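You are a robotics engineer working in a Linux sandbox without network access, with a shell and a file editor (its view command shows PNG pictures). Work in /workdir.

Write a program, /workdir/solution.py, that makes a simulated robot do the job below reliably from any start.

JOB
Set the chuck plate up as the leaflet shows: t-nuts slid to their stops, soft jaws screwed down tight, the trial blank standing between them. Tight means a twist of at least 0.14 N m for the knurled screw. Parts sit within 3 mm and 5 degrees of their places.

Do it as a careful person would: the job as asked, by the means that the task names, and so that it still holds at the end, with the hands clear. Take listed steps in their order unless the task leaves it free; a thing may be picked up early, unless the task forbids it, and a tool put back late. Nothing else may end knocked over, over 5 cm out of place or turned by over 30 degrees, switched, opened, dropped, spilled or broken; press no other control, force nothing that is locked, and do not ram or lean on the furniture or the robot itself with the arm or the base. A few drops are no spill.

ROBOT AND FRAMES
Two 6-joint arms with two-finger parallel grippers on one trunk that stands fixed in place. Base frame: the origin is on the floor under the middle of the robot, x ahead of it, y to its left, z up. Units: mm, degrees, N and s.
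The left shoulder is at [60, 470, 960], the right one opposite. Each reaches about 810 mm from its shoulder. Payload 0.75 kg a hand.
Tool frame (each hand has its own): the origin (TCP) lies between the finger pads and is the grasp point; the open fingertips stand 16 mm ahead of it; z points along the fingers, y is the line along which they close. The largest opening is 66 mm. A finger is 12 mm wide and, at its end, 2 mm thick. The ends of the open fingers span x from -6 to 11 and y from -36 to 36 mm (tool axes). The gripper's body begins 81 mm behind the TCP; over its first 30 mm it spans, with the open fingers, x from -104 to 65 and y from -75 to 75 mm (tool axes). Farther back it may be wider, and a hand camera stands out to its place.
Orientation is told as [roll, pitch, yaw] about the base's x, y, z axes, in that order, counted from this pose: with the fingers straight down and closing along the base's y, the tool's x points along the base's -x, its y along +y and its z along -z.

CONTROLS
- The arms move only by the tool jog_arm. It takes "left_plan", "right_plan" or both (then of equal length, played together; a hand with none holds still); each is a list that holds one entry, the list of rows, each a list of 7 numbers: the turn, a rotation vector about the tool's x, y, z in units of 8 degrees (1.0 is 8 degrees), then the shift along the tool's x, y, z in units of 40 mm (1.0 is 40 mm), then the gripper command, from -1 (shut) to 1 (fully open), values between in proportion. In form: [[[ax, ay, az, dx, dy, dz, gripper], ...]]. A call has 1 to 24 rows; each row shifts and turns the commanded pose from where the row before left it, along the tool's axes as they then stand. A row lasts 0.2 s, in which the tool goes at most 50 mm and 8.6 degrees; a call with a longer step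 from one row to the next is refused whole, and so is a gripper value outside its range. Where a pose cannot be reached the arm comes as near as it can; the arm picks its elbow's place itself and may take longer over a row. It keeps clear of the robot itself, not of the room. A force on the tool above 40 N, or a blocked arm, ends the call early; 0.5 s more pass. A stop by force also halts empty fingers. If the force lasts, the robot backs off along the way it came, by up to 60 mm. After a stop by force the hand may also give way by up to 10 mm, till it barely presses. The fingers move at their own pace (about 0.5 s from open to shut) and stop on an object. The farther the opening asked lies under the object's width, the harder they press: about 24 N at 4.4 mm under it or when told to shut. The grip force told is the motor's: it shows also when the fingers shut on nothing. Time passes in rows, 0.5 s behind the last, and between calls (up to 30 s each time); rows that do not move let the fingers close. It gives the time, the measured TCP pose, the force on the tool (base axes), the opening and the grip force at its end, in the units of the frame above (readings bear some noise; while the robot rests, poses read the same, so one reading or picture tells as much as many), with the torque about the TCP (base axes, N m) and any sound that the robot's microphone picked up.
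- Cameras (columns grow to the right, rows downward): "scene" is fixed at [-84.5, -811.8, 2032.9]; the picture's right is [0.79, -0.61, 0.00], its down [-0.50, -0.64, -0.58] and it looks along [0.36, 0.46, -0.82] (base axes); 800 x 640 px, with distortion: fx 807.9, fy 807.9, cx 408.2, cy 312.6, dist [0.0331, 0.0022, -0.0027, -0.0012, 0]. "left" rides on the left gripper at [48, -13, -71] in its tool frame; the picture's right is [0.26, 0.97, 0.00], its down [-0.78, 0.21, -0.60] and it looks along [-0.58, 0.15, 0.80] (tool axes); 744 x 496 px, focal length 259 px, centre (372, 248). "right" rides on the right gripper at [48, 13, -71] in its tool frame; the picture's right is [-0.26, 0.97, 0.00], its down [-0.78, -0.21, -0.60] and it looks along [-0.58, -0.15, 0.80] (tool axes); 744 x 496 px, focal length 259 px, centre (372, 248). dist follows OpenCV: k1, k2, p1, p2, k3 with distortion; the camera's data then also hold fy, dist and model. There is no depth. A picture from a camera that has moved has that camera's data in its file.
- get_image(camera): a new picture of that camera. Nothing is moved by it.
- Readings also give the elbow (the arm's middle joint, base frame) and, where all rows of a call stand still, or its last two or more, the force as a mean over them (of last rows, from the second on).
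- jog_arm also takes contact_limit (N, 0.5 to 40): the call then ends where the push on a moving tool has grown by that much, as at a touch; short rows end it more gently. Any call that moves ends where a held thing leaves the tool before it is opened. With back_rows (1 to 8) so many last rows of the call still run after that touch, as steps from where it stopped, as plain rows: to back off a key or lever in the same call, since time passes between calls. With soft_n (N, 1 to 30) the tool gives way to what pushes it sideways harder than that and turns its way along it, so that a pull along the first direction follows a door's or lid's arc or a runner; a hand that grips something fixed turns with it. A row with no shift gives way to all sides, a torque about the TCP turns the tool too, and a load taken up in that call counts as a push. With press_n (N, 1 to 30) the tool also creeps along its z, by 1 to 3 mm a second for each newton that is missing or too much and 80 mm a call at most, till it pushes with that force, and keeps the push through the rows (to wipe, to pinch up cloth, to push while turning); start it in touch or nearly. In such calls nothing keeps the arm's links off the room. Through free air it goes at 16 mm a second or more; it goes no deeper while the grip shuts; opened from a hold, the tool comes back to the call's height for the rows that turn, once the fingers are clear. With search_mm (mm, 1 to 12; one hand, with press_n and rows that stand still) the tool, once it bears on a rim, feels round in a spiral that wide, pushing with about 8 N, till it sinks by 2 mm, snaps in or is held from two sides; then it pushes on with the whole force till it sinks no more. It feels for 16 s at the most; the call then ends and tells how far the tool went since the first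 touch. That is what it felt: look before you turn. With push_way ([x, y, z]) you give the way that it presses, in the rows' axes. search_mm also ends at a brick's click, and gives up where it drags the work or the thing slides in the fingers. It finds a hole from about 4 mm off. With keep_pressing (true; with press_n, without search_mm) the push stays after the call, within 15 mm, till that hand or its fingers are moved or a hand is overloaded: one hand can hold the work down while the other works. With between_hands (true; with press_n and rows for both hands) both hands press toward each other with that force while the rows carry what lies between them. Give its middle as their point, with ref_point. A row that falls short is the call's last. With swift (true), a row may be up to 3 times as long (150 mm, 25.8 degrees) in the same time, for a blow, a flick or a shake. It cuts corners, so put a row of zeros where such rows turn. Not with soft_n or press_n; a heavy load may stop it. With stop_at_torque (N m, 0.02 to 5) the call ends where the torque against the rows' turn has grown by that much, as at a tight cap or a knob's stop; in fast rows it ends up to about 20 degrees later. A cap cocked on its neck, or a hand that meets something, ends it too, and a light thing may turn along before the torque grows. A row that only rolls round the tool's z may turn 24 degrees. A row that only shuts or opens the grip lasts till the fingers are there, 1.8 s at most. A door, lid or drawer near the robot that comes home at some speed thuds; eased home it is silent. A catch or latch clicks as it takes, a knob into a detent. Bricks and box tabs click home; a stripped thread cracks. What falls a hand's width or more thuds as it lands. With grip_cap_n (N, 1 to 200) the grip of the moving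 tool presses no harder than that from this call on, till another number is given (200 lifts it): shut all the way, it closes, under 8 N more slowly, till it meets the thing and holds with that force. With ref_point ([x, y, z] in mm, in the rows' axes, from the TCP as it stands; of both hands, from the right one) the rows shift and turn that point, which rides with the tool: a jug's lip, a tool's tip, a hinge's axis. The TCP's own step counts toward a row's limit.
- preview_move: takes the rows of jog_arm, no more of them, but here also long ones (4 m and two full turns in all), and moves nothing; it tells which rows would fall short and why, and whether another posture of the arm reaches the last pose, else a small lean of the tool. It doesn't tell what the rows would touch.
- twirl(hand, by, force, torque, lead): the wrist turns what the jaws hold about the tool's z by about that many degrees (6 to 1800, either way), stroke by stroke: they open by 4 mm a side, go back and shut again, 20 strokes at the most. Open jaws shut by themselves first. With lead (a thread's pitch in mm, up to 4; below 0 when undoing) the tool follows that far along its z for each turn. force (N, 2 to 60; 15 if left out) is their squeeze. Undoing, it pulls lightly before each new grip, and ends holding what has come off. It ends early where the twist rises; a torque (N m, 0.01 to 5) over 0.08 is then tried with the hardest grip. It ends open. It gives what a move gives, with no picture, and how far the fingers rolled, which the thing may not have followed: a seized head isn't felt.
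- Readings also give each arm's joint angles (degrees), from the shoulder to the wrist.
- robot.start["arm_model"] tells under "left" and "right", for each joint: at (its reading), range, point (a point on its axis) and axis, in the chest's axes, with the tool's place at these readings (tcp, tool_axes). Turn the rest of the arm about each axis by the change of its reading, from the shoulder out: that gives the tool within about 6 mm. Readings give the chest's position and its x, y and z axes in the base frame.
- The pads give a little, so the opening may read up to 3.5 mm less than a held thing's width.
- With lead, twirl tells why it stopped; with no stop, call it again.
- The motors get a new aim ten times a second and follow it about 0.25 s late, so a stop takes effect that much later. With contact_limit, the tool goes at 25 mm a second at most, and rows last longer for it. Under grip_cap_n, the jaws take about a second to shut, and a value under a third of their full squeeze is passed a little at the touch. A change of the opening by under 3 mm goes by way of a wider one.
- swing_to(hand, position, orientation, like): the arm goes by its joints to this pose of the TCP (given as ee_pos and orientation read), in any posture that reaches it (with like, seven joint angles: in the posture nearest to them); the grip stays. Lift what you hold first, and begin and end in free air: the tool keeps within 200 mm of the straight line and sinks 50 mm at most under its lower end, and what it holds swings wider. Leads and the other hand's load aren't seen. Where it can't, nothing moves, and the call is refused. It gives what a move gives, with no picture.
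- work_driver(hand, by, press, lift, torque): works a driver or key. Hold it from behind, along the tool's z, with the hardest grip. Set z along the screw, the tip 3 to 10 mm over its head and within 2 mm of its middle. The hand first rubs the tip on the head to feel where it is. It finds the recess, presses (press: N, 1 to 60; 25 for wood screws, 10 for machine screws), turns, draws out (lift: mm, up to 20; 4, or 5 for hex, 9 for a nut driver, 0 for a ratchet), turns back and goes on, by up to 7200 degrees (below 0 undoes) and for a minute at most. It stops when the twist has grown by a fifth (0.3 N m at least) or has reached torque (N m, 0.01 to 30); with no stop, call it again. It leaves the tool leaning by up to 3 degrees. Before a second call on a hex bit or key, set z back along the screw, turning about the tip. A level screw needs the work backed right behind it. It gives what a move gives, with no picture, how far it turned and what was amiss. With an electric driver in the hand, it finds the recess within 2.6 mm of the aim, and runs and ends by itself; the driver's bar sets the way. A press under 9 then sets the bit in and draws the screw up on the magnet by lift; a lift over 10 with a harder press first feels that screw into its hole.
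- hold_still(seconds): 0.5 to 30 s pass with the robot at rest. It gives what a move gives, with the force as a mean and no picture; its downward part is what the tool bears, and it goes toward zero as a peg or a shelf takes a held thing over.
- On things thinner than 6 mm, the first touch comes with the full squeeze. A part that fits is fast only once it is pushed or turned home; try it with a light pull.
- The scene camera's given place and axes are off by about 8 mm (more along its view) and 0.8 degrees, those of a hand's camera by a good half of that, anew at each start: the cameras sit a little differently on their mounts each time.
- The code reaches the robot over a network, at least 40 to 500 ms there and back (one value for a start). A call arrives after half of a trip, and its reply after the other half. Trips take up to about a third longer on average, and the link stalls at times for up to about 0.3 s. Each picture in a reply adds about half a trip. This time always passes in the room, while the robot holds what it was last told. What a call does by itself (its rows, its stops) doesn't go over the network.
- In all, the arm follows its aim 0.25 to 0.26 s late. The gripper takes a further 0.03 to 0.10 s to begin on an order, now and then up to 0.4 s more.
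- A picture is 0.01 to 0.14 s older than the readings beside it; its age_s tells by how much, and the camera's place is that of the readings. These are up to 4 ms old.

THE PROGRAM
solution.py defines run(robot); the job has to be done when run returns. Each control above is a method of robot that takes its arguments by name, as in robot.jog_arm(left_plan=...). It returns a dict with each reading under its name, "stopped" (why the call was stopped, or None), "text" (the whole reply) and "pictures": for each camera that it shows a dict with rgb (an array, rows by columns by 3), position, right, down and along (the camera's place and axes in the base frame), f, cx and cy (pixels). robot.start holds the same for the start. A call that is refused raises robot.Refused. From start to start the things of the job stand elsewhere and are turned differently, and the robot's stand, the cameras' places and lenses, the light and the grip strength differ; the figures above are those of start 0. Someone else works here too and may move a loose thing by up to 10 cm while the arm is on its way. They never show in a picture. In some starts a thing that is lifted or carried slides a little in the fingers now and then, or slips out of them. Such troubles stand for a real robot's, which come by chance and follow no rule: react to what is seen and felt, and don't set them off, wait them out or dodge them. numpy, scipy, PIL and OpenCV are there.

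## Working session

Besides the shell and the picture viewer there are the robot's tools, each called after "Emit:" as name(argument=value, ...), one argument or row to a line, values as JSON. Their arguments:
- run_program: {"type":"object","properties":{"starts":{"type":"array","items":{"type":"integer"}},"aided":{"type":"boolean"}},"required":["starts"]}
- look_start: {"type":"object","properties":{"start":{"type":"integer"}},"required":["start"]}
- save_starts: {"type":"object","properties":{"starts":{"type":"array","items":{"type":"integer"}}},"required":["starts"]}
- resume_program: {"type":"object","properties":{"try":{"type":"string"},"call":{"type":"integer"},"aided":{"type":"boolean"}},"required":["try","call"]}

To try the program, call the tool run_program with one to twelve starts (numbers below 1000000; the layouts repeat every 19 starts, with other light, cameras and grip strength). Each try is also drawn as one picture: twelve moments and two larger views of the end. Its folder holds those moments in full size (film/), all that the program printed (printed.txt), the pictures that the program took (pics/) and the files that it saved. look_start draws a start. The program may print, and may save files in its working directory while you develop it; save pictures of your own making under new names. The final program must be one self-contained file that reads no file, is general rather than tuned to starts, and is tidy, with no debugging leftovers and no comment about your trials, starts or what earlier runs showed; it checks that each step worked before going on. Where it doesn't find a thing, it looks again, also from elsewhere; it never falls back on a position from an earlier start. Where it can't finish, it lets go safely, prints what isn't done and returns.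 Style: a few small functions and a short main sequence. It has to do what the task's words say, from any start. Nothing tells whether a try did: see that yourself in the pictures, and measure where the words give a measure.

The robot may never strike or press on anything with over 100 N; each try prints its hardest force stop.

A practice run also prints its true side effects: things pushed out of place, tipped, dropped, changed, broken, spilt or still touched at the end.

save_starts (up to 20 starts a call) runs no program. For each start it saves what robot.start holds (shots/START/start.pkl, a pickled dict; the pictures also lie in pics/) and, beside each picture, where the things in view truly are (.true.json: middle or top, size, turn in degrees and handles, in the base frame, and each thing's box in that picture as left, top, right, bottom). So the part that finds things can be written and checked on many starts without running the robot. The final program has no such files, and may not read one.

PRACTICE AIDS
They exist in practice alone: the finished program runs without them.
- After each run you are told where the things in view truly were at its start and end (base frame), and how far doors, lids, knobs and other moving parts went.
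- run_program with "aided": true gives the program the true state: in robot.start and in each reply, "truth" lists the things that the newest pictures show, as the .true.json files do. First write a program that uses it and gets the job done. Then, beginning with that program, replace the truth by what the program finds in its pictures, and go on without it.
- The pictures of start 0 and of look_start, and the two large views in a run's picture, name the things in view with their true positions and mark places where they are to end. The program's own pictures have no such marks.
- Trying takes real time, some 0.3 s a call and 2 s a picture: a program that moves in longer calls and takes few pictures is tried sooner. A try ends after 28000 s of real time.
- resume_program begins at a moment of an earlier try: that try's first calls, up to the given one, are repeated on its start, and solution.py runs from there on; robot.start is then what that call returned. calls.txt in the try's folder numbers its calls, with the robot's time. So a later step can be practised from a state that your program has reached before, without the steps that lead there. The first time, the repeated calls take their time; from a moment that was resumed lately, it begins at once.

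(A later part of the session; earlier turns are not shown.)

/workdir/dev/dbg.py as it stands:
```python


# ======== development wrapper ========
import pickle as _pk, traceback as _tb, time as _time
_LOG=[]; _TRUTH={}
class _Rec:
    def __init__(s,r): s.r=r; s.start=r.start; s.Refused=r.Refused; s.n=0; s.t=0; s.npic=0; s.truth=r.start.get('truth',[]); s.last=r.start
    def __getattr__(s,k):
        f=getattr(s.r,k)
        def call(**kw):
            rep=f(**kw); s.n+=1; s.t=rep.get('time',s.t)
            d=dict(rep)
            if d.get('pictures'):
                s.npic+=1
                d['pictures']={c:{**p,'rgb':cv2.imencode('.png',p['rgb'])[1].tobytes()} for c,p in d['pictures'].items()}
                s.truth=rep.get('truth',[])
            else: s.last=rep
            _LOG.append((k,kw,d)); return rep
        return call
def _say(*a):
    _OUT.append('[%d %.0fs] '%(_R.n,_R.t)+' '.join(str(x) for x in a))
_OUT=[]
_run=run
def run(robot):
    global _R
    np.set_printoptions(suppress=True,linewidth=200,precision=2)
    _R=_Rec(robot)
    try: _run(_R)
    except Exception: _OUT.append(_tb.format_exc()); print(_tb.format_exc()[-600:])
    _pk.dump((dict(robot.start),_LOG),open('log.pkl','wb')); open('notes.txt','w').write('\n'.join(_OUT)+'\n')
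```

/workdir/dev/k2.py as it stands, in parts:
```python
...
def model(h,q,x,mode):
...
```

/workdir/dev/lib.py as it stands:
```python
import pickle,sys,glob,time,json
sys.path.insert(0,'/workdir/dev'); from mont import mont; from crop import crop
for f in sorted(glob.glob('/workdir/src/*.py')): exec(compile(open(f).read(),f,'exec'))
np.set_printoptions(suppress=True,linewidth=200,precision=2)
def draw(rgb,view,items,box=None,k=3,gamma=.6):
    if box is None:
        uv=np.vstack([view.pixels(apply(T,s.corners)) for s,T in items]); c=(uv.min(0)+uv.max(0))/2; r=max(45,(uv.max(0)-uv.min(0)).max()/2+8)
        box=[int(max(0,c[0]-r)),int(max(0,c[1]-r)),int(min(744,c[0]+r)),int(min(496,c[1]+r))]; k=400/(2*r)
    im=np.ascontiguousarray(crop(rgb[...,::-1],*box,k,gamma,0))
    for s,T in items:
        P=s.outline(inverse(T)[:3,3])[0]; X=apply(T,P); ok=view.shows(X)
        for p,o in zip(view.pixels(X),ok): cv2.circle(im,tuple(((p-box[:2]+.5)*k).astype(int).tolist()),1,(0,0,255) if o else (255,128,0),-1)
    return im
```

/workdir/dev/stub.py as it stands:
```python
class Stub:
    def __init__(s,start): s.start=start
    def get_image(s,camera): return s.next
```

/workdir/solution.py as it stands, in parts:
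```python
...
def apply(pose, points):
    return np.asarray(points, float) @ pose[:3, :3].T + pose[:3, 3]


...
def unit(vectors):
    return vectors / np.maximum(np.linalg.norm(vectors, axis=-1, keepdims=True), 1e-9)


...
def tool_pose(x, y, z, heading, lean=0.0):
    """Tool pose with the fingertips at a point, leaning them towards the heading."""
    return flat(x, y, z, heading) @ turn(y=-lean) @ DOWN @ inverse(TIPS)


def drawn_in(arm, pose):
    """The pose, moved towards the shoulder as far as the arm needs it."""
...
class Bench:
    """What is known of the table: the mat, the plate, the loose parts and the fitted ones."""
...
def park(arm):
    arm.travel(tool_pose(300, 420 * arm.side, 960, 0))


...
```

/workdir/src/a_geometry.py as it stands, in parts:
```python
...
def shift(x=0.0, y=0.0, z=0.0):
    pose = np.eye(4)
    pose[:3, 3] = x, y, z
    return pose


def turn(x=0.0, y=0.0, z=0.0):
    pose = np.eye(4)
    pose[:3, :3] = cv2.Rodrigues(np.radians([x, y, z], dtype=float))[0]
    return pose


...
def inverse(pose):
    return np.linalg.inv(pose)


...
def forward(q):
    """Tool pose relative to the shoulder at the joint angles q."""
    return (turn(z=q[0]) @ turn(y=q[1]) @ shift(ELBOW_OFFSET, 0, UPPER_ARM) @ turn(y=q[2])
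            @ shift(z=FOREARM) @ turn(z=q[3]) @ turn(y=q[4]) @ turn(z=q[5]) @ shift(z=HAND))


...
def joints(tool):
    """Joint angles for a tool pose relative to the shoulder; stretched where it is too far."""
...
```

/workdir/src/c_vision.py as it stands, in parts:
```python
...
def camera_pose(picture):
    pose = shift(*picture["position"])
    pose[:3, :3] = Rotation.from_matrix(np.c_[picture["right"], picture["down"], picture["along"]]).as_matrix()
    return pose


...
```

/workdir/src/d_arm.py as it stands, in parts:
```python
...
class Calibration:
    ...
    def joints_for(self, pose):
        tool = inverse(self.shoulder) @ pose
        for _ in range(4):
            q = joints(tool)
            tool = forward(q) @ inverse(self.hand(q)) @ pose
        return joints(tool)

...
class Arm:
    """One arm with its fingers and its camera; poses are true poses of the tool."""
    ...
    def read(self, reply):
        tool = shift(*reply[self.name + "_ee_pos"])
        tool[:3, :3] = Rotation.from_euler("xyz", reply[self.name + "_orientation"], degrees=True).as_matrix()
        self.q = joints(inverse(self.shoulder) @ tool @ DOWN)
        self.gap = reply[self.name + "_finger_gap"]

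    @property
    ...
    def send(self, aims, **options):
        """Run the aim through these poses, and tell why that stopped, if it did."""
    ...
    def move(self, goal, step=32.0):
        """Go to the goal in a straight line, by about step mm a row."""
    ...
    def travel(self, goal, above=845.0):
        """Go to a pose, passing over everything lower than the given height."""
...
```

View /workdir/v/m.jpg

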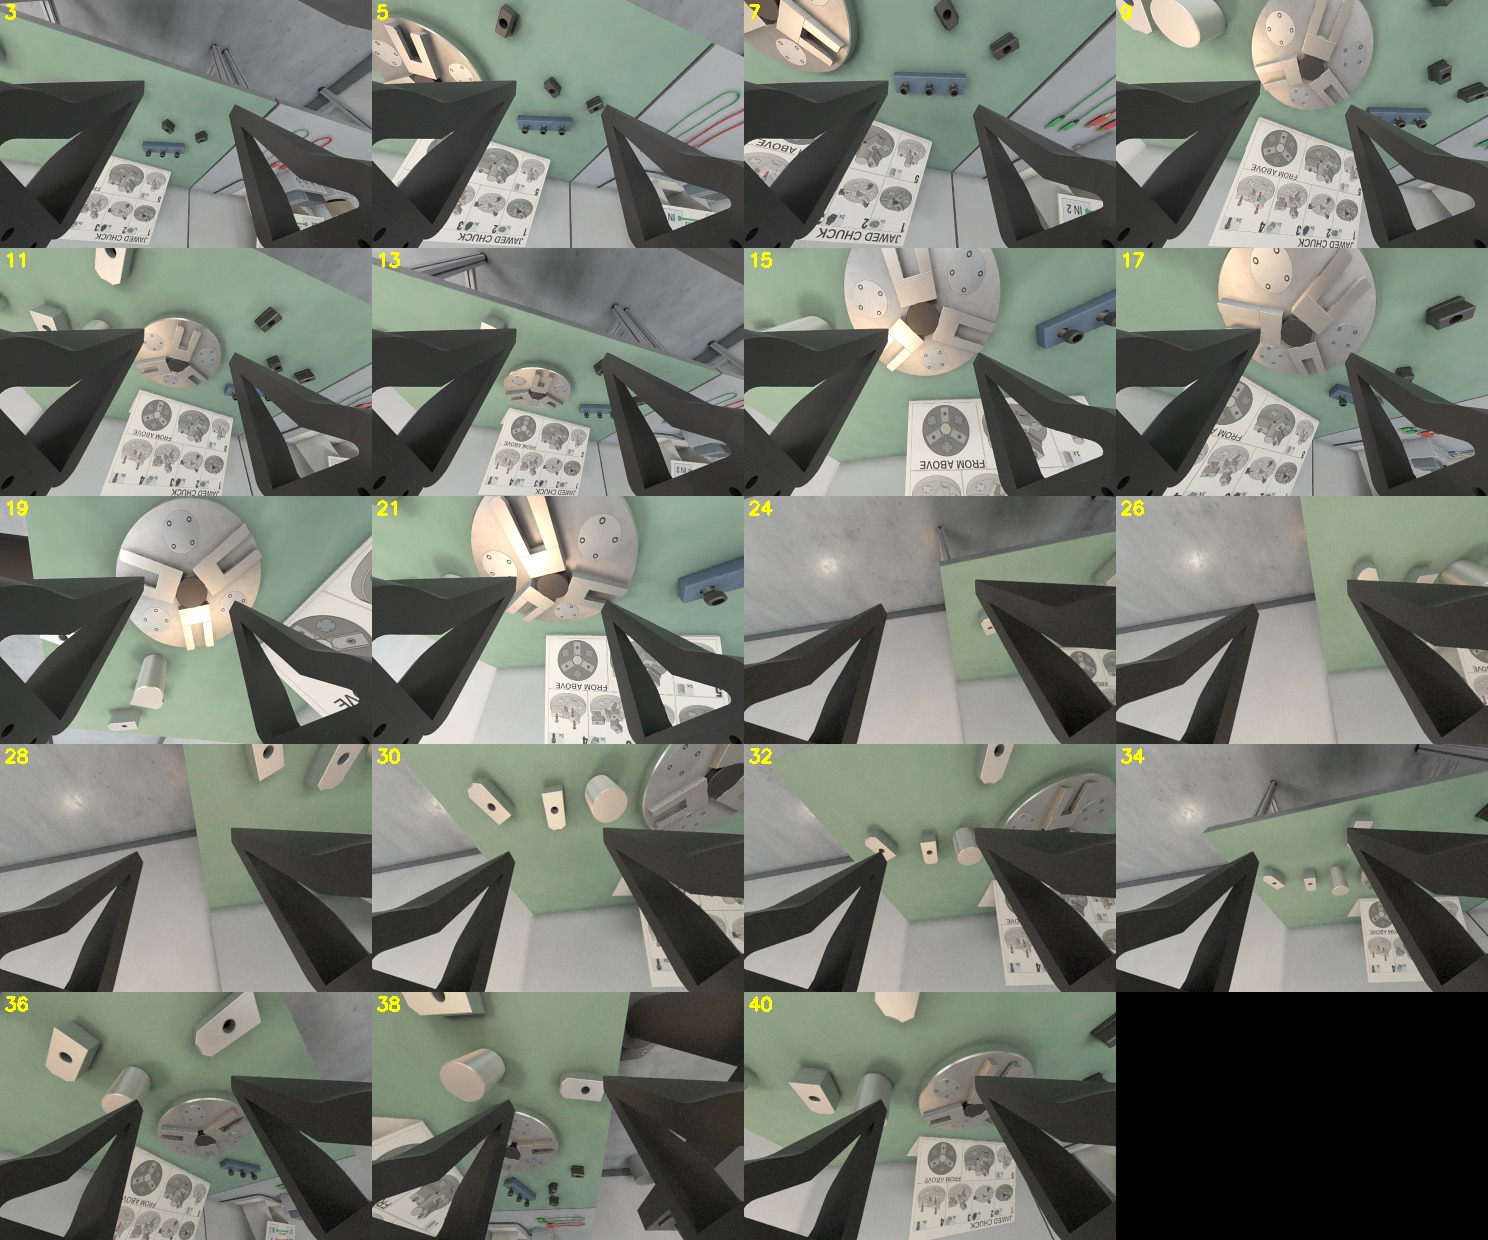

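```bash
cd /workdir; cat > dev/an.py <<'E'
exec(open('dev/lib.py').read()); exec(open('dev/stub.py').read())
st,L=pickle.load(open(f'runs/{sys.argv[1]}/log.pkl','rb')); h=sys.argv[2]
A=Arm(Stub(st),h); aim=A.aim; qp=A.q; ap=A.q
for i,(k,kw,rep) in enumerate(L,1):
    if k=='jog_arm' and h+'_plan' in kw:
        for r in kw[h+'_plan'][0]:
            r=np.array(r); aim=aim@shift(*r[3:6]*40)@turn(*r[:3]*8)
        A.read(rep); qa=joints(aim)
        if int(sys.argv[3])<=i<=int(sys.argv[4]): print(i,len(kw[h+'_plan'][0]),'q',A.q.round(0),'dq',A.q-qp,'daim',qa-ap,'e',qa-A.q,rep['stopped'] or '')
        qp=A.q; ap=qa
        if rep['stopped']: aim=forward(A.q)
    if k=='get_image' and kw['camera']==h:
        q=joints(inverse(A.shoulder)@camera_pose(rep['pictures'][h])@inverse(A.model.nominal_mount))
        if int(sys.argv[3])<=i<=int(sys.argv[4]): print('     pic creep',q-qp)
E
python3 dev/an.py 010_start0 right 20 70
```

```text
23 6 q [ 41. -22. 135.  -9.  59.  45.] dq [ 29.05  -3.42  10.01  -7.65 -13.34  32.92] daim [ 29.56  -3.22   9.34  -7.63 -13.46  33.02] e [ 0.27 -0.16 -0.12  0.74 -0.12 -0.15] 
     pic creep [-0.01  0.    0.04  0.06 -0.09 -0.09]
25 6 q [ 26.   0. 112.  -6.  58.  28.] dq [-15.51  22.11 -22.7    2.21  -1.17 -16.45] daim [-16.02  22.16 -23.25   2.9   -1.04 -17.24] e [-0.24 -0.11 -0.67  1.43  0.01 -0.94] 
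     pic creep [ 0.01  0.    0.02  0.01 -0.02  0.01]
27 6 q [19. 22. 82. -5. 67. 20.] dq [ -6.9   21.42 -30.47   1.56   8.43  -8.57] daim [ -6.97  21.64 -30.54   1.6    8.38  -8.18] e [-0.31  0.11 -0.73  1.47 -0.05 -0.55] 
     pic creep [-0.06 -0.04  0.14  0.1  -0.11 -0.09]
29 9 q [44. 49. 35. -8. 89. 43.] dq [ 25.13  27.66 -46.93  -3.25  22.17  23.22] daim [ 25.48  26.72 -46.55  -3.76  22.02  24.19] e [ 0.04 -0.83 -0.35  0.96 -0.19  0.43] 
     pic creep [-0.02 -0.27  0.47  0.03 -0.29  0.02]
31 5 q [53. 32. 66. -9. 77. 55.] dq [  9.42 -16.97  30.6   -1.45 -12.31  11.59] daim [  9.28 -18.37  30.89  -1.31 -12.34  11.05] e [-0.09 -2.23 -0.06  1.1  -0.22 -0.11] 
     pic creep [-0.02 -0.05  0.1   0.04 -0.07 -0.1 ]
33 6 q [ 68.  18.  89. -11.  70.  71.] dq [ 14.71 -14.1   23.1   -1.6   -6.39  16.74] daim [ 14.79 -13.9   22.78  -1.64  -6.31  16.34] e [-0.01 -2.04 -0.38  1.05 -0.15 -0.51] 
     pic creep [ 0.01 -0.09  0.13  0.06 -0.09  0.01]
35 12 q [44. 56. 36. -1. 78.  0.] dq [-23.37  37.33 -52.32  10.02   8.32 -71.26] daim [-23.48  38.82 -52.8   10.14   8.49 -71.1 ] e [-0.12 -0.55 -0.87  1.17  0.02 -0.34] 
     pic creep [-0.02 -0.12  0.18  0.08 -0.09 -0.03]
37 8 q [ 42.  54.  37.   2.  92. -47.] dq [ -2.54  -1.65   0.53   3.46  13.12 -47.54] daim [ -2.58  -3.28   0.89   3.46  13.45 -47.43] e [-0.15 -2.18 -0.5   1.17  0.35 -0.24] 
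     pic creep [ 0.   -0.05  0.1   0.08  0.1  -0.13]
39 13 q [49. 57. 38. -9. 72. 36.] dq [  6.6    3.09   0.92 -11.4  -19.18  83.82] daim [  7.03   4.6    0.58 -11.84 -19.72  84.33] e [ 0.29 -0.68 -0.85  0.73 -0.2   0.27] 
     pic creep [-0.   -0.21  0.39  0.06 -0.24 -0.08]
41 2 q [ 49.  57.  38. -10.  72.  36.] dq [-0.03 -0.19  0.33 -0.56  0.01 -0.12] daim [-0.18 -1.8  -0.09 -0.46  0.79 -0.67] e [ 0.13 -2.29 -1.27  0.83  0.59 -0.28] 
42 11 q [ 23.  18. 103.   3.  60.  81.] dq [-25.47 -38.93  65.34  12.79 -12.3   44.99] daim [-25.73 -38.17  66.92  13.16 -12.66  44.79] e [-0.12 -1.53  0.31  1.21  0.23 -0.48] 
43 2 q [ 23.  18. 104.   3.  60.  81.] dq [-0.05  0.06  0.2  -0.16  0.03 -0.07] daim [ 0.    1.39  0.    0.   -0.   -0.3 ] e [-0.08 -0.19  0.12  1.37  0.2  -0.7 ] 
44 2 q [ 23.  18. 104.   3.  60.  81.] dq [ 0.05  0.02  0.16  0.09  0.03 -0.01] daim [ 0.22  0.04  0.07  0.28  0.03 -0.28] e [ 0.09 -0.17  0.02  1.56  0.2  -0.98] 
45 5 q [ 23.  20. 104.   4.  57.  81.] dq [ 0.07  2.24  0.68  0.34 -2.89 -0.26] daim [-0.    2.08  1.18  0.29 -3.63 -0.29] e [ 0.02 -0.33  0.52  1.51 -0.54 -1.01] 
46 7 q [ 27.  20. 105.   4.  57.  86.] dq [ 4.04 -0.6   0.9   0.34 -0.64  4.53] daim [ 4.23 -1.88  0.7   0.   -0.28  5.08] e [ 0.2  -1.62  0.33  1.17 -0.18 -0.45] 
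47 2 q [ 27.  18. 105.   3.  59.  86.] dq [ 0.01 -1.49 -0.81 -0.41  1.86  0.56] daim [-0.11 -1.36 -1.88 -0.46  2.5   0.59] e [ 0.08 -1.49 -0.74  1.12  0.45 -0.42] 
48 13 q [35. 35. 73.  4. 74.  7.] dq [  7.87  16.69 -31.34   0.33  15.53 -78.99] daim [  7.94  17.66 -31.1    0.38  15.17 -79.09] e [ 0.15 -0.52 -0.5   1.18  0.09 -0.52] 
49 2 q [35. 35. 74.  4. 74.  7.] dq [-0.02 -0.22  0.36  0.01 -0.16  0.26] daim [-0.   -1.71  0.82 -0.   -0.34  0.86] e [ 0.18 -2.01 -0.05  1.16 -0.09  0.08] 
50 2 q [35. 35. 73.  4. 74.  7.] dq [ 0.   -0.23 -0.34  0.33  0.16 -0.57] daim [ 0.05 -0.07 -0.82  0.28  0.34 -0.86] e [ 0.23 -1.85 -0.52  1.11  0.09 -0.21] 
51 5 q [35. 36. 75.  4. 71.  7.] dq [ 0.    1.88  1.57  0.09 -2.9   0.67] daim [ 0.06  3.18  2.3   0.09 -3.25  0.81] e [ 0.28 -0.55  0.21  1.11 -0.25 -0.07] 
52 7 q [36. 31. 85.  4. 67.  8.] dq [ 0.52 -5.51  9.7   0.05 -4.23  0.61] daim [ 0.57 -7.12  9.77  0.01 -4.28  0.55] e [ 0.33 -2.16  0.29  1.06 -0.31 -0.13] 
53 2 q [36. 31. 84.  4. 67.  8.] dq [-0.01 -0.38 -0.06  0.09  0.3   0.28] daim [-0.12 -0.01 -1.16  0.01  1.06  0.23] e [ 0.21 -1.79 -0.82  0.98  0.46 -0.18] 
54 14 q [39. 26. 87.  3. 68. 99.] dq [ 3.54 -4.35  2.98 -1.06  1.11 90.39] daim [ 3.64 -4.24  3.44 -1.2   1.13 90.49] e [ 0.31 -1.68 -0.36  0.85  0.47 -0.09] 
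55 2 q [39. 26. 87.  4. 68. 99.] dq [ 0.16  0.06 -0.02  0.57  0.06  0.02] daim [ 0.    1.58 -0.58  1.22  0.   -0.53] e [ 0.15 -0.16 -0.91  1.5   0.41 -0.64] 
56 2 q [39. 26. 87.  4. 69. 99.] dq [ 0.    0.13 -0.16  0.56  0.16 -0.22] daim [-0.29  0.02 -0.22  0.28  0.2  -0.15] e [-0.15 -0.27 -0.97  1.21  0.45 -0.56] 
57 5 q [39. 28. 88.  3. 66. 98.] dq [-0.17  1.83  1.06 -1.32 -2.56 -0.07] daim [-0.04  1.54  2.27 -1.5  -3.51  0.  ] e [-0.01 -0.56  0.23  1.03 -0.49 -0.48] 
58 7 q [ 43.  29.  87.   4.  66. 103.] dq [ 3.73  0.92 -1.69  0.86  0.49  4.38] daim [ 3.9   1.09 -2.8   1.4   1.32  4.28] e [ 0.17 -0.39 -0.88  1.58  0.33 -0.59] 
59 8 q [15. 21. 96.  5. 65. 54.] dq [-28.06  -8.26   9.12   0.55  -1.39 -49.26] daim [-28.18  -9.26   9.31  -0.01  -1.39 -49.3 ] e [ 0.05 -1.38 -0.7   1.02  0.32 -0.63] 
60 2 q [15. 21. 96.  3. 65. 53.] dq [ 0.03  0.08  0.4  -1.2  -0.49 -0.2 ] daim [ 0.3   1.45  0.9  -1.41 -0.52 -0.  ] e [ 0.32 -0.01 -0.19  0.81  0.29 -0.43] 
61 2 q [15. 21. 96.  4. 65. 54.] dq [ 0.22  0.2  -0.44  0.94  0.4   0.64] daim [ 0.11  0.16 -0.9   1.41  0.52  0.67] e [ 0.2  -0.06 -0.66  1.28  0.41 -0.41] 
62 5 q [15. 23. 97.  4. 62. 53.] dq [-0.23  1.7   1.47  0.22 -2.94 -0.65] daim [-0.4   1.81  2.19  0.02 -3.44 -0.58] e [ 0.04  0.05  0.07  1.09 -0.1  -0.34] 
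63 7 q [ 18.  20. 102.   4.  60.  57.] dq [ 3.52 -2.9   4.49 -0.83 -1.9   3.4 ] daim [ 3.76 -4.22  4.32 -1.14 -1.7   3.69] e [ 0.28 -1.27 -0.1   0.78  0.11 -0.06] 
```

```bash
cd /workdir; python3 dev/an.py 010_start0 right 0 20;  python3 dev/an.py 010_start0 left 0 30 | grep -v creep; echo; python3 dev/an.py 010_start9 left 0 30 | grep -v creep; echo;  python3 dev/an.py 010_start9 right 0 46 | grep -v creep
```

```text
1 11 q [ 12. -18. 125.  -1.  73.  12.] dq [ 56.3  -20.03  37.14  -0.96 -19.28  56.24] daim [ 56.06 -20.38  37.69  -0.24 -19.28  55.99] e [-0.24 -0.36  0.55  0.72 -0.01 -0.25] 
2 10 q [-21. -32. 141.   4.  60. -23.] dq [ 21.06 -46.85  58.62   3.86 -22.92  19.2 ] daim [ 21.23 -46.93  58.75   4.31 -22.93  19.28] e [ 0.17 -0.09  0.13  0.45 -0.01  0.08] 
4 6 q [-12.  -5. 118.   2.  56. -13.] dq [  9.63  27.03 -23.73  -2.24  -3.6   10.3 ] daim [  9.41  27.57 -24.41  -2.01  -3.38  10.01] e [-0.06  0.45 -0.54  0.68  0.21 -0.21] 
6 6 q [-8. 18. 87.  1. 64. -9.] dq [  3.42  22.83 -30.45  -1.     7.73   4.08] daim [  3.52  22.69 -30.47  -0.85   7.64   4.13] e [ 0.04  0.31 -0.56  0.83  0.12 -0.17] 
8 10 q [-37.  39.  52.   6.  80. -38.] dq [-29.05  20.91 -35.19   5.36  16.01 -29.21] daim [-29.09  20.61 -34.3    4.81  15.65 -29.26] e [-0.    0.01  0.32  0.28 -0.23 -0.22] 
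10 5 q [-47.  19.  85.   8.  68. -49.] dq [ -9.45 -19.99  33.41   1.97 -12.25 -11.49] daim [ -9.39 -21.06  33.49   1.7  -12.21 -11.25] e [ 0.05 -1.06  0.41  0.01 -0.19  0.02] 
12 6 q [-63.   4. 106.  10.  64. -66.] dq [-15.75 -14.65  20.71   2.11  -3.99 -17.  ] daim [-16.23 -14.33  20.81   2.06  -3.8  -17.7 ] e [-0.42 -0.74  0.5  -0.04 -0.   -0.68] 
14 11 q [-41.  54.  34.   0.  91.  -0.] dq [ 21.85  49.45 -71.66  -9.99  26.97  66.35] daim [ 22.36  50.31 -72.1  -10.21  26.8   67.29] e [ 0.08  0.13  0.06 -0.25 -0.17  0.26] 
16 10 q [-48.  55.  35.  11.  85. -62.] dq [ -7.51   1.1    1.06  10.61  -6.06 -62.22] daim [ -7.82   0.45   2.6   11.05  -6.85 -62.82] e [-0.24 -0.52  1.6   0.18 -0.97 -0.35] 
18 17 q [-45.  56.  32.   8.  98.  51.] dq [  3.37   1.6   -3.64  -2.76  13.26 113.16] daim [  3.74   1.33  -3.46  -3.    13.38 113.65] e [ 0.14 -0.8   1.79 -0.06 -0.85  0.14] 
20 10 q [-42.  49.  51.  -0.  63.  -2.] dq [  2.94  -7.9   19.54  -7.98 -35.38 -53.31] daim [  2.95  -9.    18.58  -8.04 -35.1  -53.53] e [ 0.15 -1.91  0.83 -0.12 -0.57 -0.07] 
22 15 q [-12. -19. 126.  -1.  74. -14.] dq [ 30.4  -68.08  74.25  -0.5   11.13 -11.19] daim [ 30.31 -66.43  73.61   0.07  12.24 -11.16] e [ 0.06 -0.26  0.19  0.46  0.55 -0.05] 

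2 13 q [-22. -32. 141.   5.  60. -24.] dq [-78.41 -34.24  42.08   5.32 -19.42 -80.5 ] daim [-78.21 -33.79  41.56   4.31 -19.76 -79.82] e [ 0.21  0.45 -0.51 -1.01 -0.34  0.67] 
4 6 q [-12.  -4. 118.   4.  56. -14.] dq [  9.63  27.02 -23.31  -1.82  -3.88  10.47] daim [  9.63  26.77 -23.61  -2.01  -3.38  10.31] e [ 0.2   0.2  -0.81 -1.19  0.16  0.51] 
6 6 q [-9. 18. 88.  3. 63. -9.] dq [  3.5   22.62 -30.01  -0.6    7.05   4.2 ] daim [  3.52  22.69 -30.47  -0.85   7.64   4.13] e [ 0.22  0.26 -1.26 -1.44  0.75  0.44] 
8 10 q [-38.  39.  54.   7.  79. -38.] dq [-29.07  20.8  -33.94   4.49  15.94 -28.97] daim [-29.09  20.61 -34.3    4.81  15.65 -29.26] e [ 0.2   0.06 -1.63 -1.12  0.46  0.15] 
10 5 q [-47.  20.  86.   9.  68. -50.] dq [ -9.42 -19.3   32.57   1.73 -11.82 -11.47] daim [ -9.39 -21.06  33.49   1.7  -12.21 -11.25] e [ 0.22 -1.69 -0.71 -1.15  0.08  0.37] 
12 6 q [-63.   5. 107.  11.  64. -68.] dq [-16.16 -14.21  20.56   2.08  -3.72 -17.85] daim [-16.23 -14.33  20.81   2.06  -3.8  -17.7 ] e [ 0.15 -1.81 -0.46 -1.17 -0.    0.52] 
14 11 q [-31.  53.  37.   1.  90.  -0.] dq [ 32.35  48.05 -70.18 -10.12  25.75  67.37] daim [ 32.39  50.02 -71.54 -10.21  26.53  67.29] e [ 0.19  0.15 -1.83 -1.25  0.78  0.44] 
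16 11 q [-39.  41.  64.  13.  70. -66.] dq [ -8.58 -12.71  27.    11.99 -19.96 -66.17] daim [ -8.72 -15.05  28.28  12.28 -20.76 -66.25] e [ 0.06 -2.18 -0.55 -0.96 -0.02  0.36] 
18 18 q [-35.  54.  38.  10.  93.  52.] dq [  4.46  13.32 -25.58  -3.27  23.06 118.67] daim [  4.72  15.51 -26.87  -3.52  24.02 118.92] e [ 0.32  0.   -1.84 -1.21  0.94  0.61] 
20 9 q [-32.  29.  89.   2.  44.   1.] dq [  3.1  -25.06  50.31  -7.74 -49.16 -50.88] daim [  3.02 -27.06  51.87  -8.15 -50.04 -51.14] e [ 0.24 -1.99 -0.29 -1.62  0.07  0.36] 
22 12 q [-12. -19. 125.   2.  72. -10.] dq [ 19.85 -48.14  36.82  -0.38  28.35 -11.71] daim [ 20.23 -46.84  37.03   0.2   28.71 -11.5 ] e [ 0.62 -0.69 -0.07 -1.04  0.42  0.57] 

1 13 q [ 11. -19. 126.   1.  73.  11.] dq [-50.73 -44.43  68.8    1.13 -26.46 -50.93] daim [-50.4  -44.79  68.81  -0.07 -26.35 -50.23] e [ 0.33 -0.36  0.01 -1.2   0.12  0.7 ] 
23 6 q [ 41. -22. 135.  -7.  59.  44.] dq [ 29.84  -3.1    9.37  -7.93 -13.79  33.26] daim [ 29.78  -2.23   9.34  -7.63 -13.46  33.32] e [ 0.26  0.51 -0.01 -0.9   0.44  0.76] 
25 6 q [ 25.  -0. 112.  -4.  58.  27.] dq [-15.97  22.22 -22.56   3.09  -1.08 -17.06] daim [-16.02  22.16 -23.25   2.9   -1.04 -17.24] e [ 0.21  0.45 -0.7  -1.09  0.48  0.58] 
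27 6 q [18. 21. 82. -2. 66. 19.] dq [ -6.98  21.57 -30.36   1.79   8.41  -8.29] daim [ -6.97  21.64 -30.54   1.6    8.38  -8.18] e [ 0.22  0.53 -0.88 -1.28  0.45  0.69] 
29 9 q [44. 49. 34. -6. 89. 43.] dq [ 25.63  27.56 -48.28  -4.44  23.2   24.57] daim [ 25.48  26.72 -46.55  -3.76  22.02  24.19] e [ 0.08 -0.31  0.85 -0.59 -0.73  0.31] 
31 5 q [53. 32. 65. -8. 77. 54.] dq [  9.12 -17.32  31.05  -1.31 -12.78  11.01] daim [  9.28 -18.37  30.89  -1.31 -12.34  11.05] e [ 0.24 -1.36  0.69 -0.59 -0.3   0.35] 
33 6 q [ 68.  17.  88. -10.  70.  71.] dq [ 15.15 -14.38  22.93  -2.26  -6.26  16.89] daim [ 14.79 -13.9   22.78  -1.64  -6.31  16.34] e [-0.11 -0.88  0.55  0.02 -0.35 -0.19] 
35 12 q [53. 54. 37. -0. 78.  0.] dq [-15.45  36.76 -50.55  10.01   7.61 -71.13] daim [-15.53  38.31 -51.82  10.14   8.02 -71.1 ] e [-0.19  0.67 -0.72  0.15  0.06 -0.16] 
37 8 q [ 51.  54.  35.   2.  88. -44.] dq [ -1.44  -0.03  -2.36   2.09  10.43 -44.23] daim [ -1.39  -0.73  -1.21   1.63  10.09 -44.3 ] e [-0.14 -0.04  0.43 -0.31 -0.28 -0.23] 
39 13 q [ 57.  57.  35. -10.  69.  39.] dq [  6.42   3.14   0.56 -12.14 -19.21  83.4 ] daim [  6.84   2.93   1.18 -12.52 -19.71  84.45] e [ 0.28 -0.24  1.05 -0.69 -0.78  0.82] 
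41 13 q [ 25.  18. 103.   2.  56.  84.] dq [-32.9  -39.14  67.97  12.51 -13.28  44.93] daim [-33.42 -39.75  66.77  12.53 -11.96  44.65] e [-0.24 -0.85 -0.15 -0.67  0.54  0.54] 
42 2 q [ 24.  18. 103.   3.  56.  84.] dq [-0.28 -0.   -0.18  0.11  0.29 -0.23] daim [-0.   1.4 -0.8 -0.3  0.  -0. ] e [ 0.04  0.55 -0.78 -1.08  0.24  0.77] 
43 2 q [ 24.  18. 103.   2.  57.  84.] dq [ 0.    0.51 -0.38 -0.18  0.36  0.2 ] daim [ 0.22  0.28 -0.   -0.28  0.07  0.28] e [ 0.25  0.32 -0.39 -1.18 -0.05  0.86] 
44 6 q [ 24.  21. 104.   2.  53.  84.] dq [ 0.08  2.21  1.39 -0.14 -3.72  0.13] daim [ 0.1   2.29  1.99 -0.28 -3.64  0.28] e [ 0.28  0.41  0.21 -1.32  0.03  1.  ] 
45 6 q [ 29.  20. 105.   2.  53.  89.] dq [ 4.33 -0.98  0.54 -0.1  -0.19  4.4 ] daim [ 4.22 -2.28  0.67  0.   -0.27  4.22] e [ 0.17 -0.9   0.34 -1.22 -0.05  0.82] 
46 2 q [ 29.  18. 104.   2.  54.  89.] dq [ 0.13 -1.25 -0.74  0.08  1.29  0.15] daim [ 0.04 -1.53 -1.3   0.5   1.32 -0.1 ] e [ 0.08 -1.19 -0.22 -0.8  -0.01  0.57] 
```

```bash
cd /workdir; python3 - <<'E'
s=open('/workdir/src/d_arm.py').read()
s=s.replace('''        self.gap = reply[self.name + "_finger_gap"]
''','''        self.gap, self.reply = reply[self.name + "_finger_gap"], reply

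    def resync(self):
        """Set the commanded pose, which rows only change, to a known value. For free air."""
        position, orientation, like = (self.reply[self.name + key] for key in ("_ee_pos", "_orientation", "_joint angles"))
        self.read(self.reply)
        self.aim = forward(self.q)
        self.read(self.robot.swing_to(hand=self.name, position=list(position), orientation=list(orientation), like=list(like)))
''')
open('/workdir/src/d_arm.py','w').write(s)
E
cat > dev/m1.py <<'E'
def run(robot):
    bench=Bench(robot); rng=np.random.default_rng(int(robot.start['left_ee_pos'][0])); D=[]
    for A in (bench.right,bench.left): A.resync(); park(A)
    for A in (bench.right,bench.left):
      for i in range(9):
        a=rng.uniform(-45,-5)*A.side; r=rng.uniform(330,590)
        g=drawn_in(A,tool_pose(*apply(A.shoulder@turn(z=a),(r,0,0))[:2],rng.uniform(870,890),a+rng.uniform(-140,140),rng.uniform(-12,12)))
        def rec(tag,g,q0):
            D.append((A.name,tag,q0,A.q,joints(A.aim),A.leads.copy(),A.model.joints_for(g)))
        def still(tag,g):
            q0=A.q; A.send([A.aim]*3); rec(tag,g,q0)
        q0=A.q; A.travel(g); rec('travel',g,q0); still('still',g)
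        for k,(d,st) in enumerate(((20,8),(20,8),(5,4),(2,4))):
            g=drawn_in(A,shift(*unit(rng.normal(size=3))*d)@g); q0=A.q; A.move(g,st); rec('m%d'%d,g,q0)
            if k==1: still('still2',g)
      park(A)
    _pk.dump(D,open('fric.pkl','wb'))
E
cat src/*.py dev/m1.py dev/dbg.py > solution.py
```

```text
(no output)
```

Emit:
run_program(
  starts=[0,9,4],
  aided=true,
)

```text
start 0: the program ran to its end; ended at 246 s after 135 calls; force stops 0; side effects: none; picture: runs/011_start0/film.png
truly, at the start (base frame, mm): bare chuck plate middle [555.0, 20.0, 761.0], turned 180.0 degrees; t-nut middle [430.0, 416.0, 754.0], turned -29.0 degrees; soft jaw middle [491.0, -179.0, 757.0], turned 159.0 degrees; t-nut middle [429.0, 338.0, 754.0], turned -36.0 degrees; soft jaw middle [576.0, -259.0, 757.0], turned -142.0 degrees; t-nut middle [420.0, 166.0, 754.0], turned -92.0 degrees; soft jaw middle [475.0, -273.0, 757.0], turned -161.0 degrees; trial blank middle [586.0, -147.0, 777.0], turned 58.0 degrees; knurled screw middle [563.0, 333.0, 765.0], turned -124.0 degrees; knurled screw middle [535.0, 291.0, 765.0], turned -124.0 degrees; knurled screw middle [508.0, 249.0, 765.0], turned -124.0 degrees; screw holder middle [535.0, 291.0, 751.0], turned -124.0 degrees
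truly, at the end (base frame, mm): bare chuck plate middle [555.0, 20.0, 761.0], turned 180.0 degrees; t-nut middle [430.0, 416.0, 754.0], turned -29.0 degrees; soft jaw middle [491.0, -179.0, 757.0], turned 159.0 degrees; t-nut middle [429.0, 338.0, 754.0], turned -36.0 degrees; soft jaw middle [576.0, -259.0, 757.0], turned -142.0 degrees; t-nut middle [420.0, 166.0, 754.0], turned -92.0 degrees; soft jaw middle [475.0, -273.0, 757.0], turned -161.0 degrees; trial blank middle [586.0, -147.0, 777.0], turned 58.0 degrees; knurled screw middle [563.0, 333.0, 765.0], turned -124.0 degrees; knurled screw middle [535.0, 291.0, 765.0], turned -124.0 degrees; knurled screw middle [508.0, 249.0, 765.0], turned -124.0 degrees; screw holder middle [535.0, 291.0, 751.0], turned -124.0 degrees; green sensor lead middle [483.0, 655.0, 743.0]; green plug middle [621.0, 631.0, 746.0], turned -90.0 degrees

start 9: the program ran to its end; ended at 228 s after 137 calls; force stops 0; side effects: none; picture: runs/011_start9/film.png
truly, at the start (base frame, mm): bare chuck plate middle [555.0, 170.0, 761.0], turned 180.0 degrees; t-nut middle [508.0, 525.0, 754.0], turned -36.0 degrees; soft jaw middle [395.0, 37.0, 757.0], turned 167.0 degrees; t-nut middle [408.0, 313.0, 754.0], turned -17.0 degrees; soft jaw middle [551.0, -94.0, 757.0], turned 176.0 degrees; t-nut middle [497.0, 414.0, 754.0], turned -124.0 degrees; soft jaw middle [511.0, -203.0, 757.0], turned 22.0 degrees; trial blank middle [542.0, -9.0, 777.0], turned 117.0 degrees; knurled screw middle [601.0, 471.0, 765.0], turned -74.0 degrees; knurled screw middle [615.0, 423.0, 765.0], turned -74.0 degrees; knurled screw middle [629.0, 375.0, 765.0], turned -74.0 degrees; green sensor lead middle [483.0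, 805.0, 743.0]; red plug middle [581.0, 876.0, 747.0], turned -90.0 degrees; green plug middle [621.0, 781.0, 746.0], turned -90.0 degrees; green plug middle [621.0, 829.0, 746.0], turned -90.0 degrees
truly, at the end (base frame, mm): bare chuck plate middle [555.0, 170.0, 761.0], turned 180.0 degrees; t-nut middle [508.0, 525.0, 754.0], turned -36.0 degrees; t-nut middle [408.0, 313.0, 754.0], turned -17.0 degrees; soft jaw middle [551.0, -94.0, 757.0], turned 176.0 degrees; t-nut middle [497.0, 414.0, 754.0], turned -124.0 degrees; soft jaw middle [511.0, -203.0, 757.0], turned 22.0 degrees; trial blank middle [542.0, -9.0, 777.0], turned 117.0 degrees; knurled screw middle [601.0, 471.0, 765.0], turned -74.0 degrees; knurled screw middle [615.0, 423.0, 765.0], turned -74.0 degrees; knurled screw middle [629.0, 375.0, 765.0], turned -74.0 degrees; screw holder middle [615.0, 423.0, 751.0], turned -74.0 degrees

start 4: the program ran to its end; ended at 214 s after 135 calls; force stops 0; side effects: none; picture: runs/011_start4/film.png
truly, at the start (base frame, mm): bare chuck plate middle [492.0, -9.0, 761.0], turned -59.0 degrees; t-nut middle [422.0, 395.0, 754.0], turned 28.0 degrees; soft jaw middle [496.0, -245.0, 757.0], turned 13.0 degrees; t-nut middle [429.0, 322.0, 754.0], turned -5.0 degrees; soft jaw middle [333.0, -244.0, 757.0], turned -178.0 degrees; t-nut middle [357.0, 239.0, 754.0], turned -84.0 degrees; soft jaw middle [342.0, -312.0, 757.0], turned -168.0 degrees; trial blank middle [604.0, -257.0, 777.0], turned -19.0 degrees; knurled screw middle [596.0, 281.0, 765.0], turned -117.0 degrees; knurled screw middle [574.0, 237.0, 765.0], turned -117.0 degrees; knurled screw middle [551.0, 192.0, 765.0], turned -117.0 degrees; screw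 holder middle [574.0, 237.0, 751.0], turned -117.0 degrees
truly, at the end (base frame, mm): bare chuck plate middle [492.0, -9.0, 761.0], turned -59.0 degrees; t-nut middle [422.0, 395.0, 754.0], turned 28.0 degrees; soft jaw middle [496.0, -245.0, 757.0], turned 13.0 degrees; t-nut middle [429.0, 322.0, 754.0], turned -5.0 degrees; soft jaw middle [333.0, -244.0, 757.0], turned -178.0 degrees; t-nut middle [357.0, 239.0, 754.0], turned -84.0 degrees; soft jaw middle [342.0, -312.0, 757.0], turned -168.0 degrees; trial blank middle [604.0, -257.0, 777.0], turned -19.0 degrees; knurled screw middle [596.0, 281.0, 765.0], turned -117.0 degrees; knurled screw middle [574.0, 237.0, 765.0], turned -117.0 degrees; knurled screw middle [551.0, 192.0, 765.0], turned -117.0 degrees; green sensor lead middle [433.0, 655.0, 743.0]; screw holder middle [574.0, 237.0, 751.0], turned -117.0 degrees; green plug middle [571.0, 631.0, 746.0], turned -90.0 degrees; green plug middle [571.0, 679.0, 746.0], turned -90.0 degrees; red plug middle [531.0, 726.0, 747.0], turned -90.0 degrees
```

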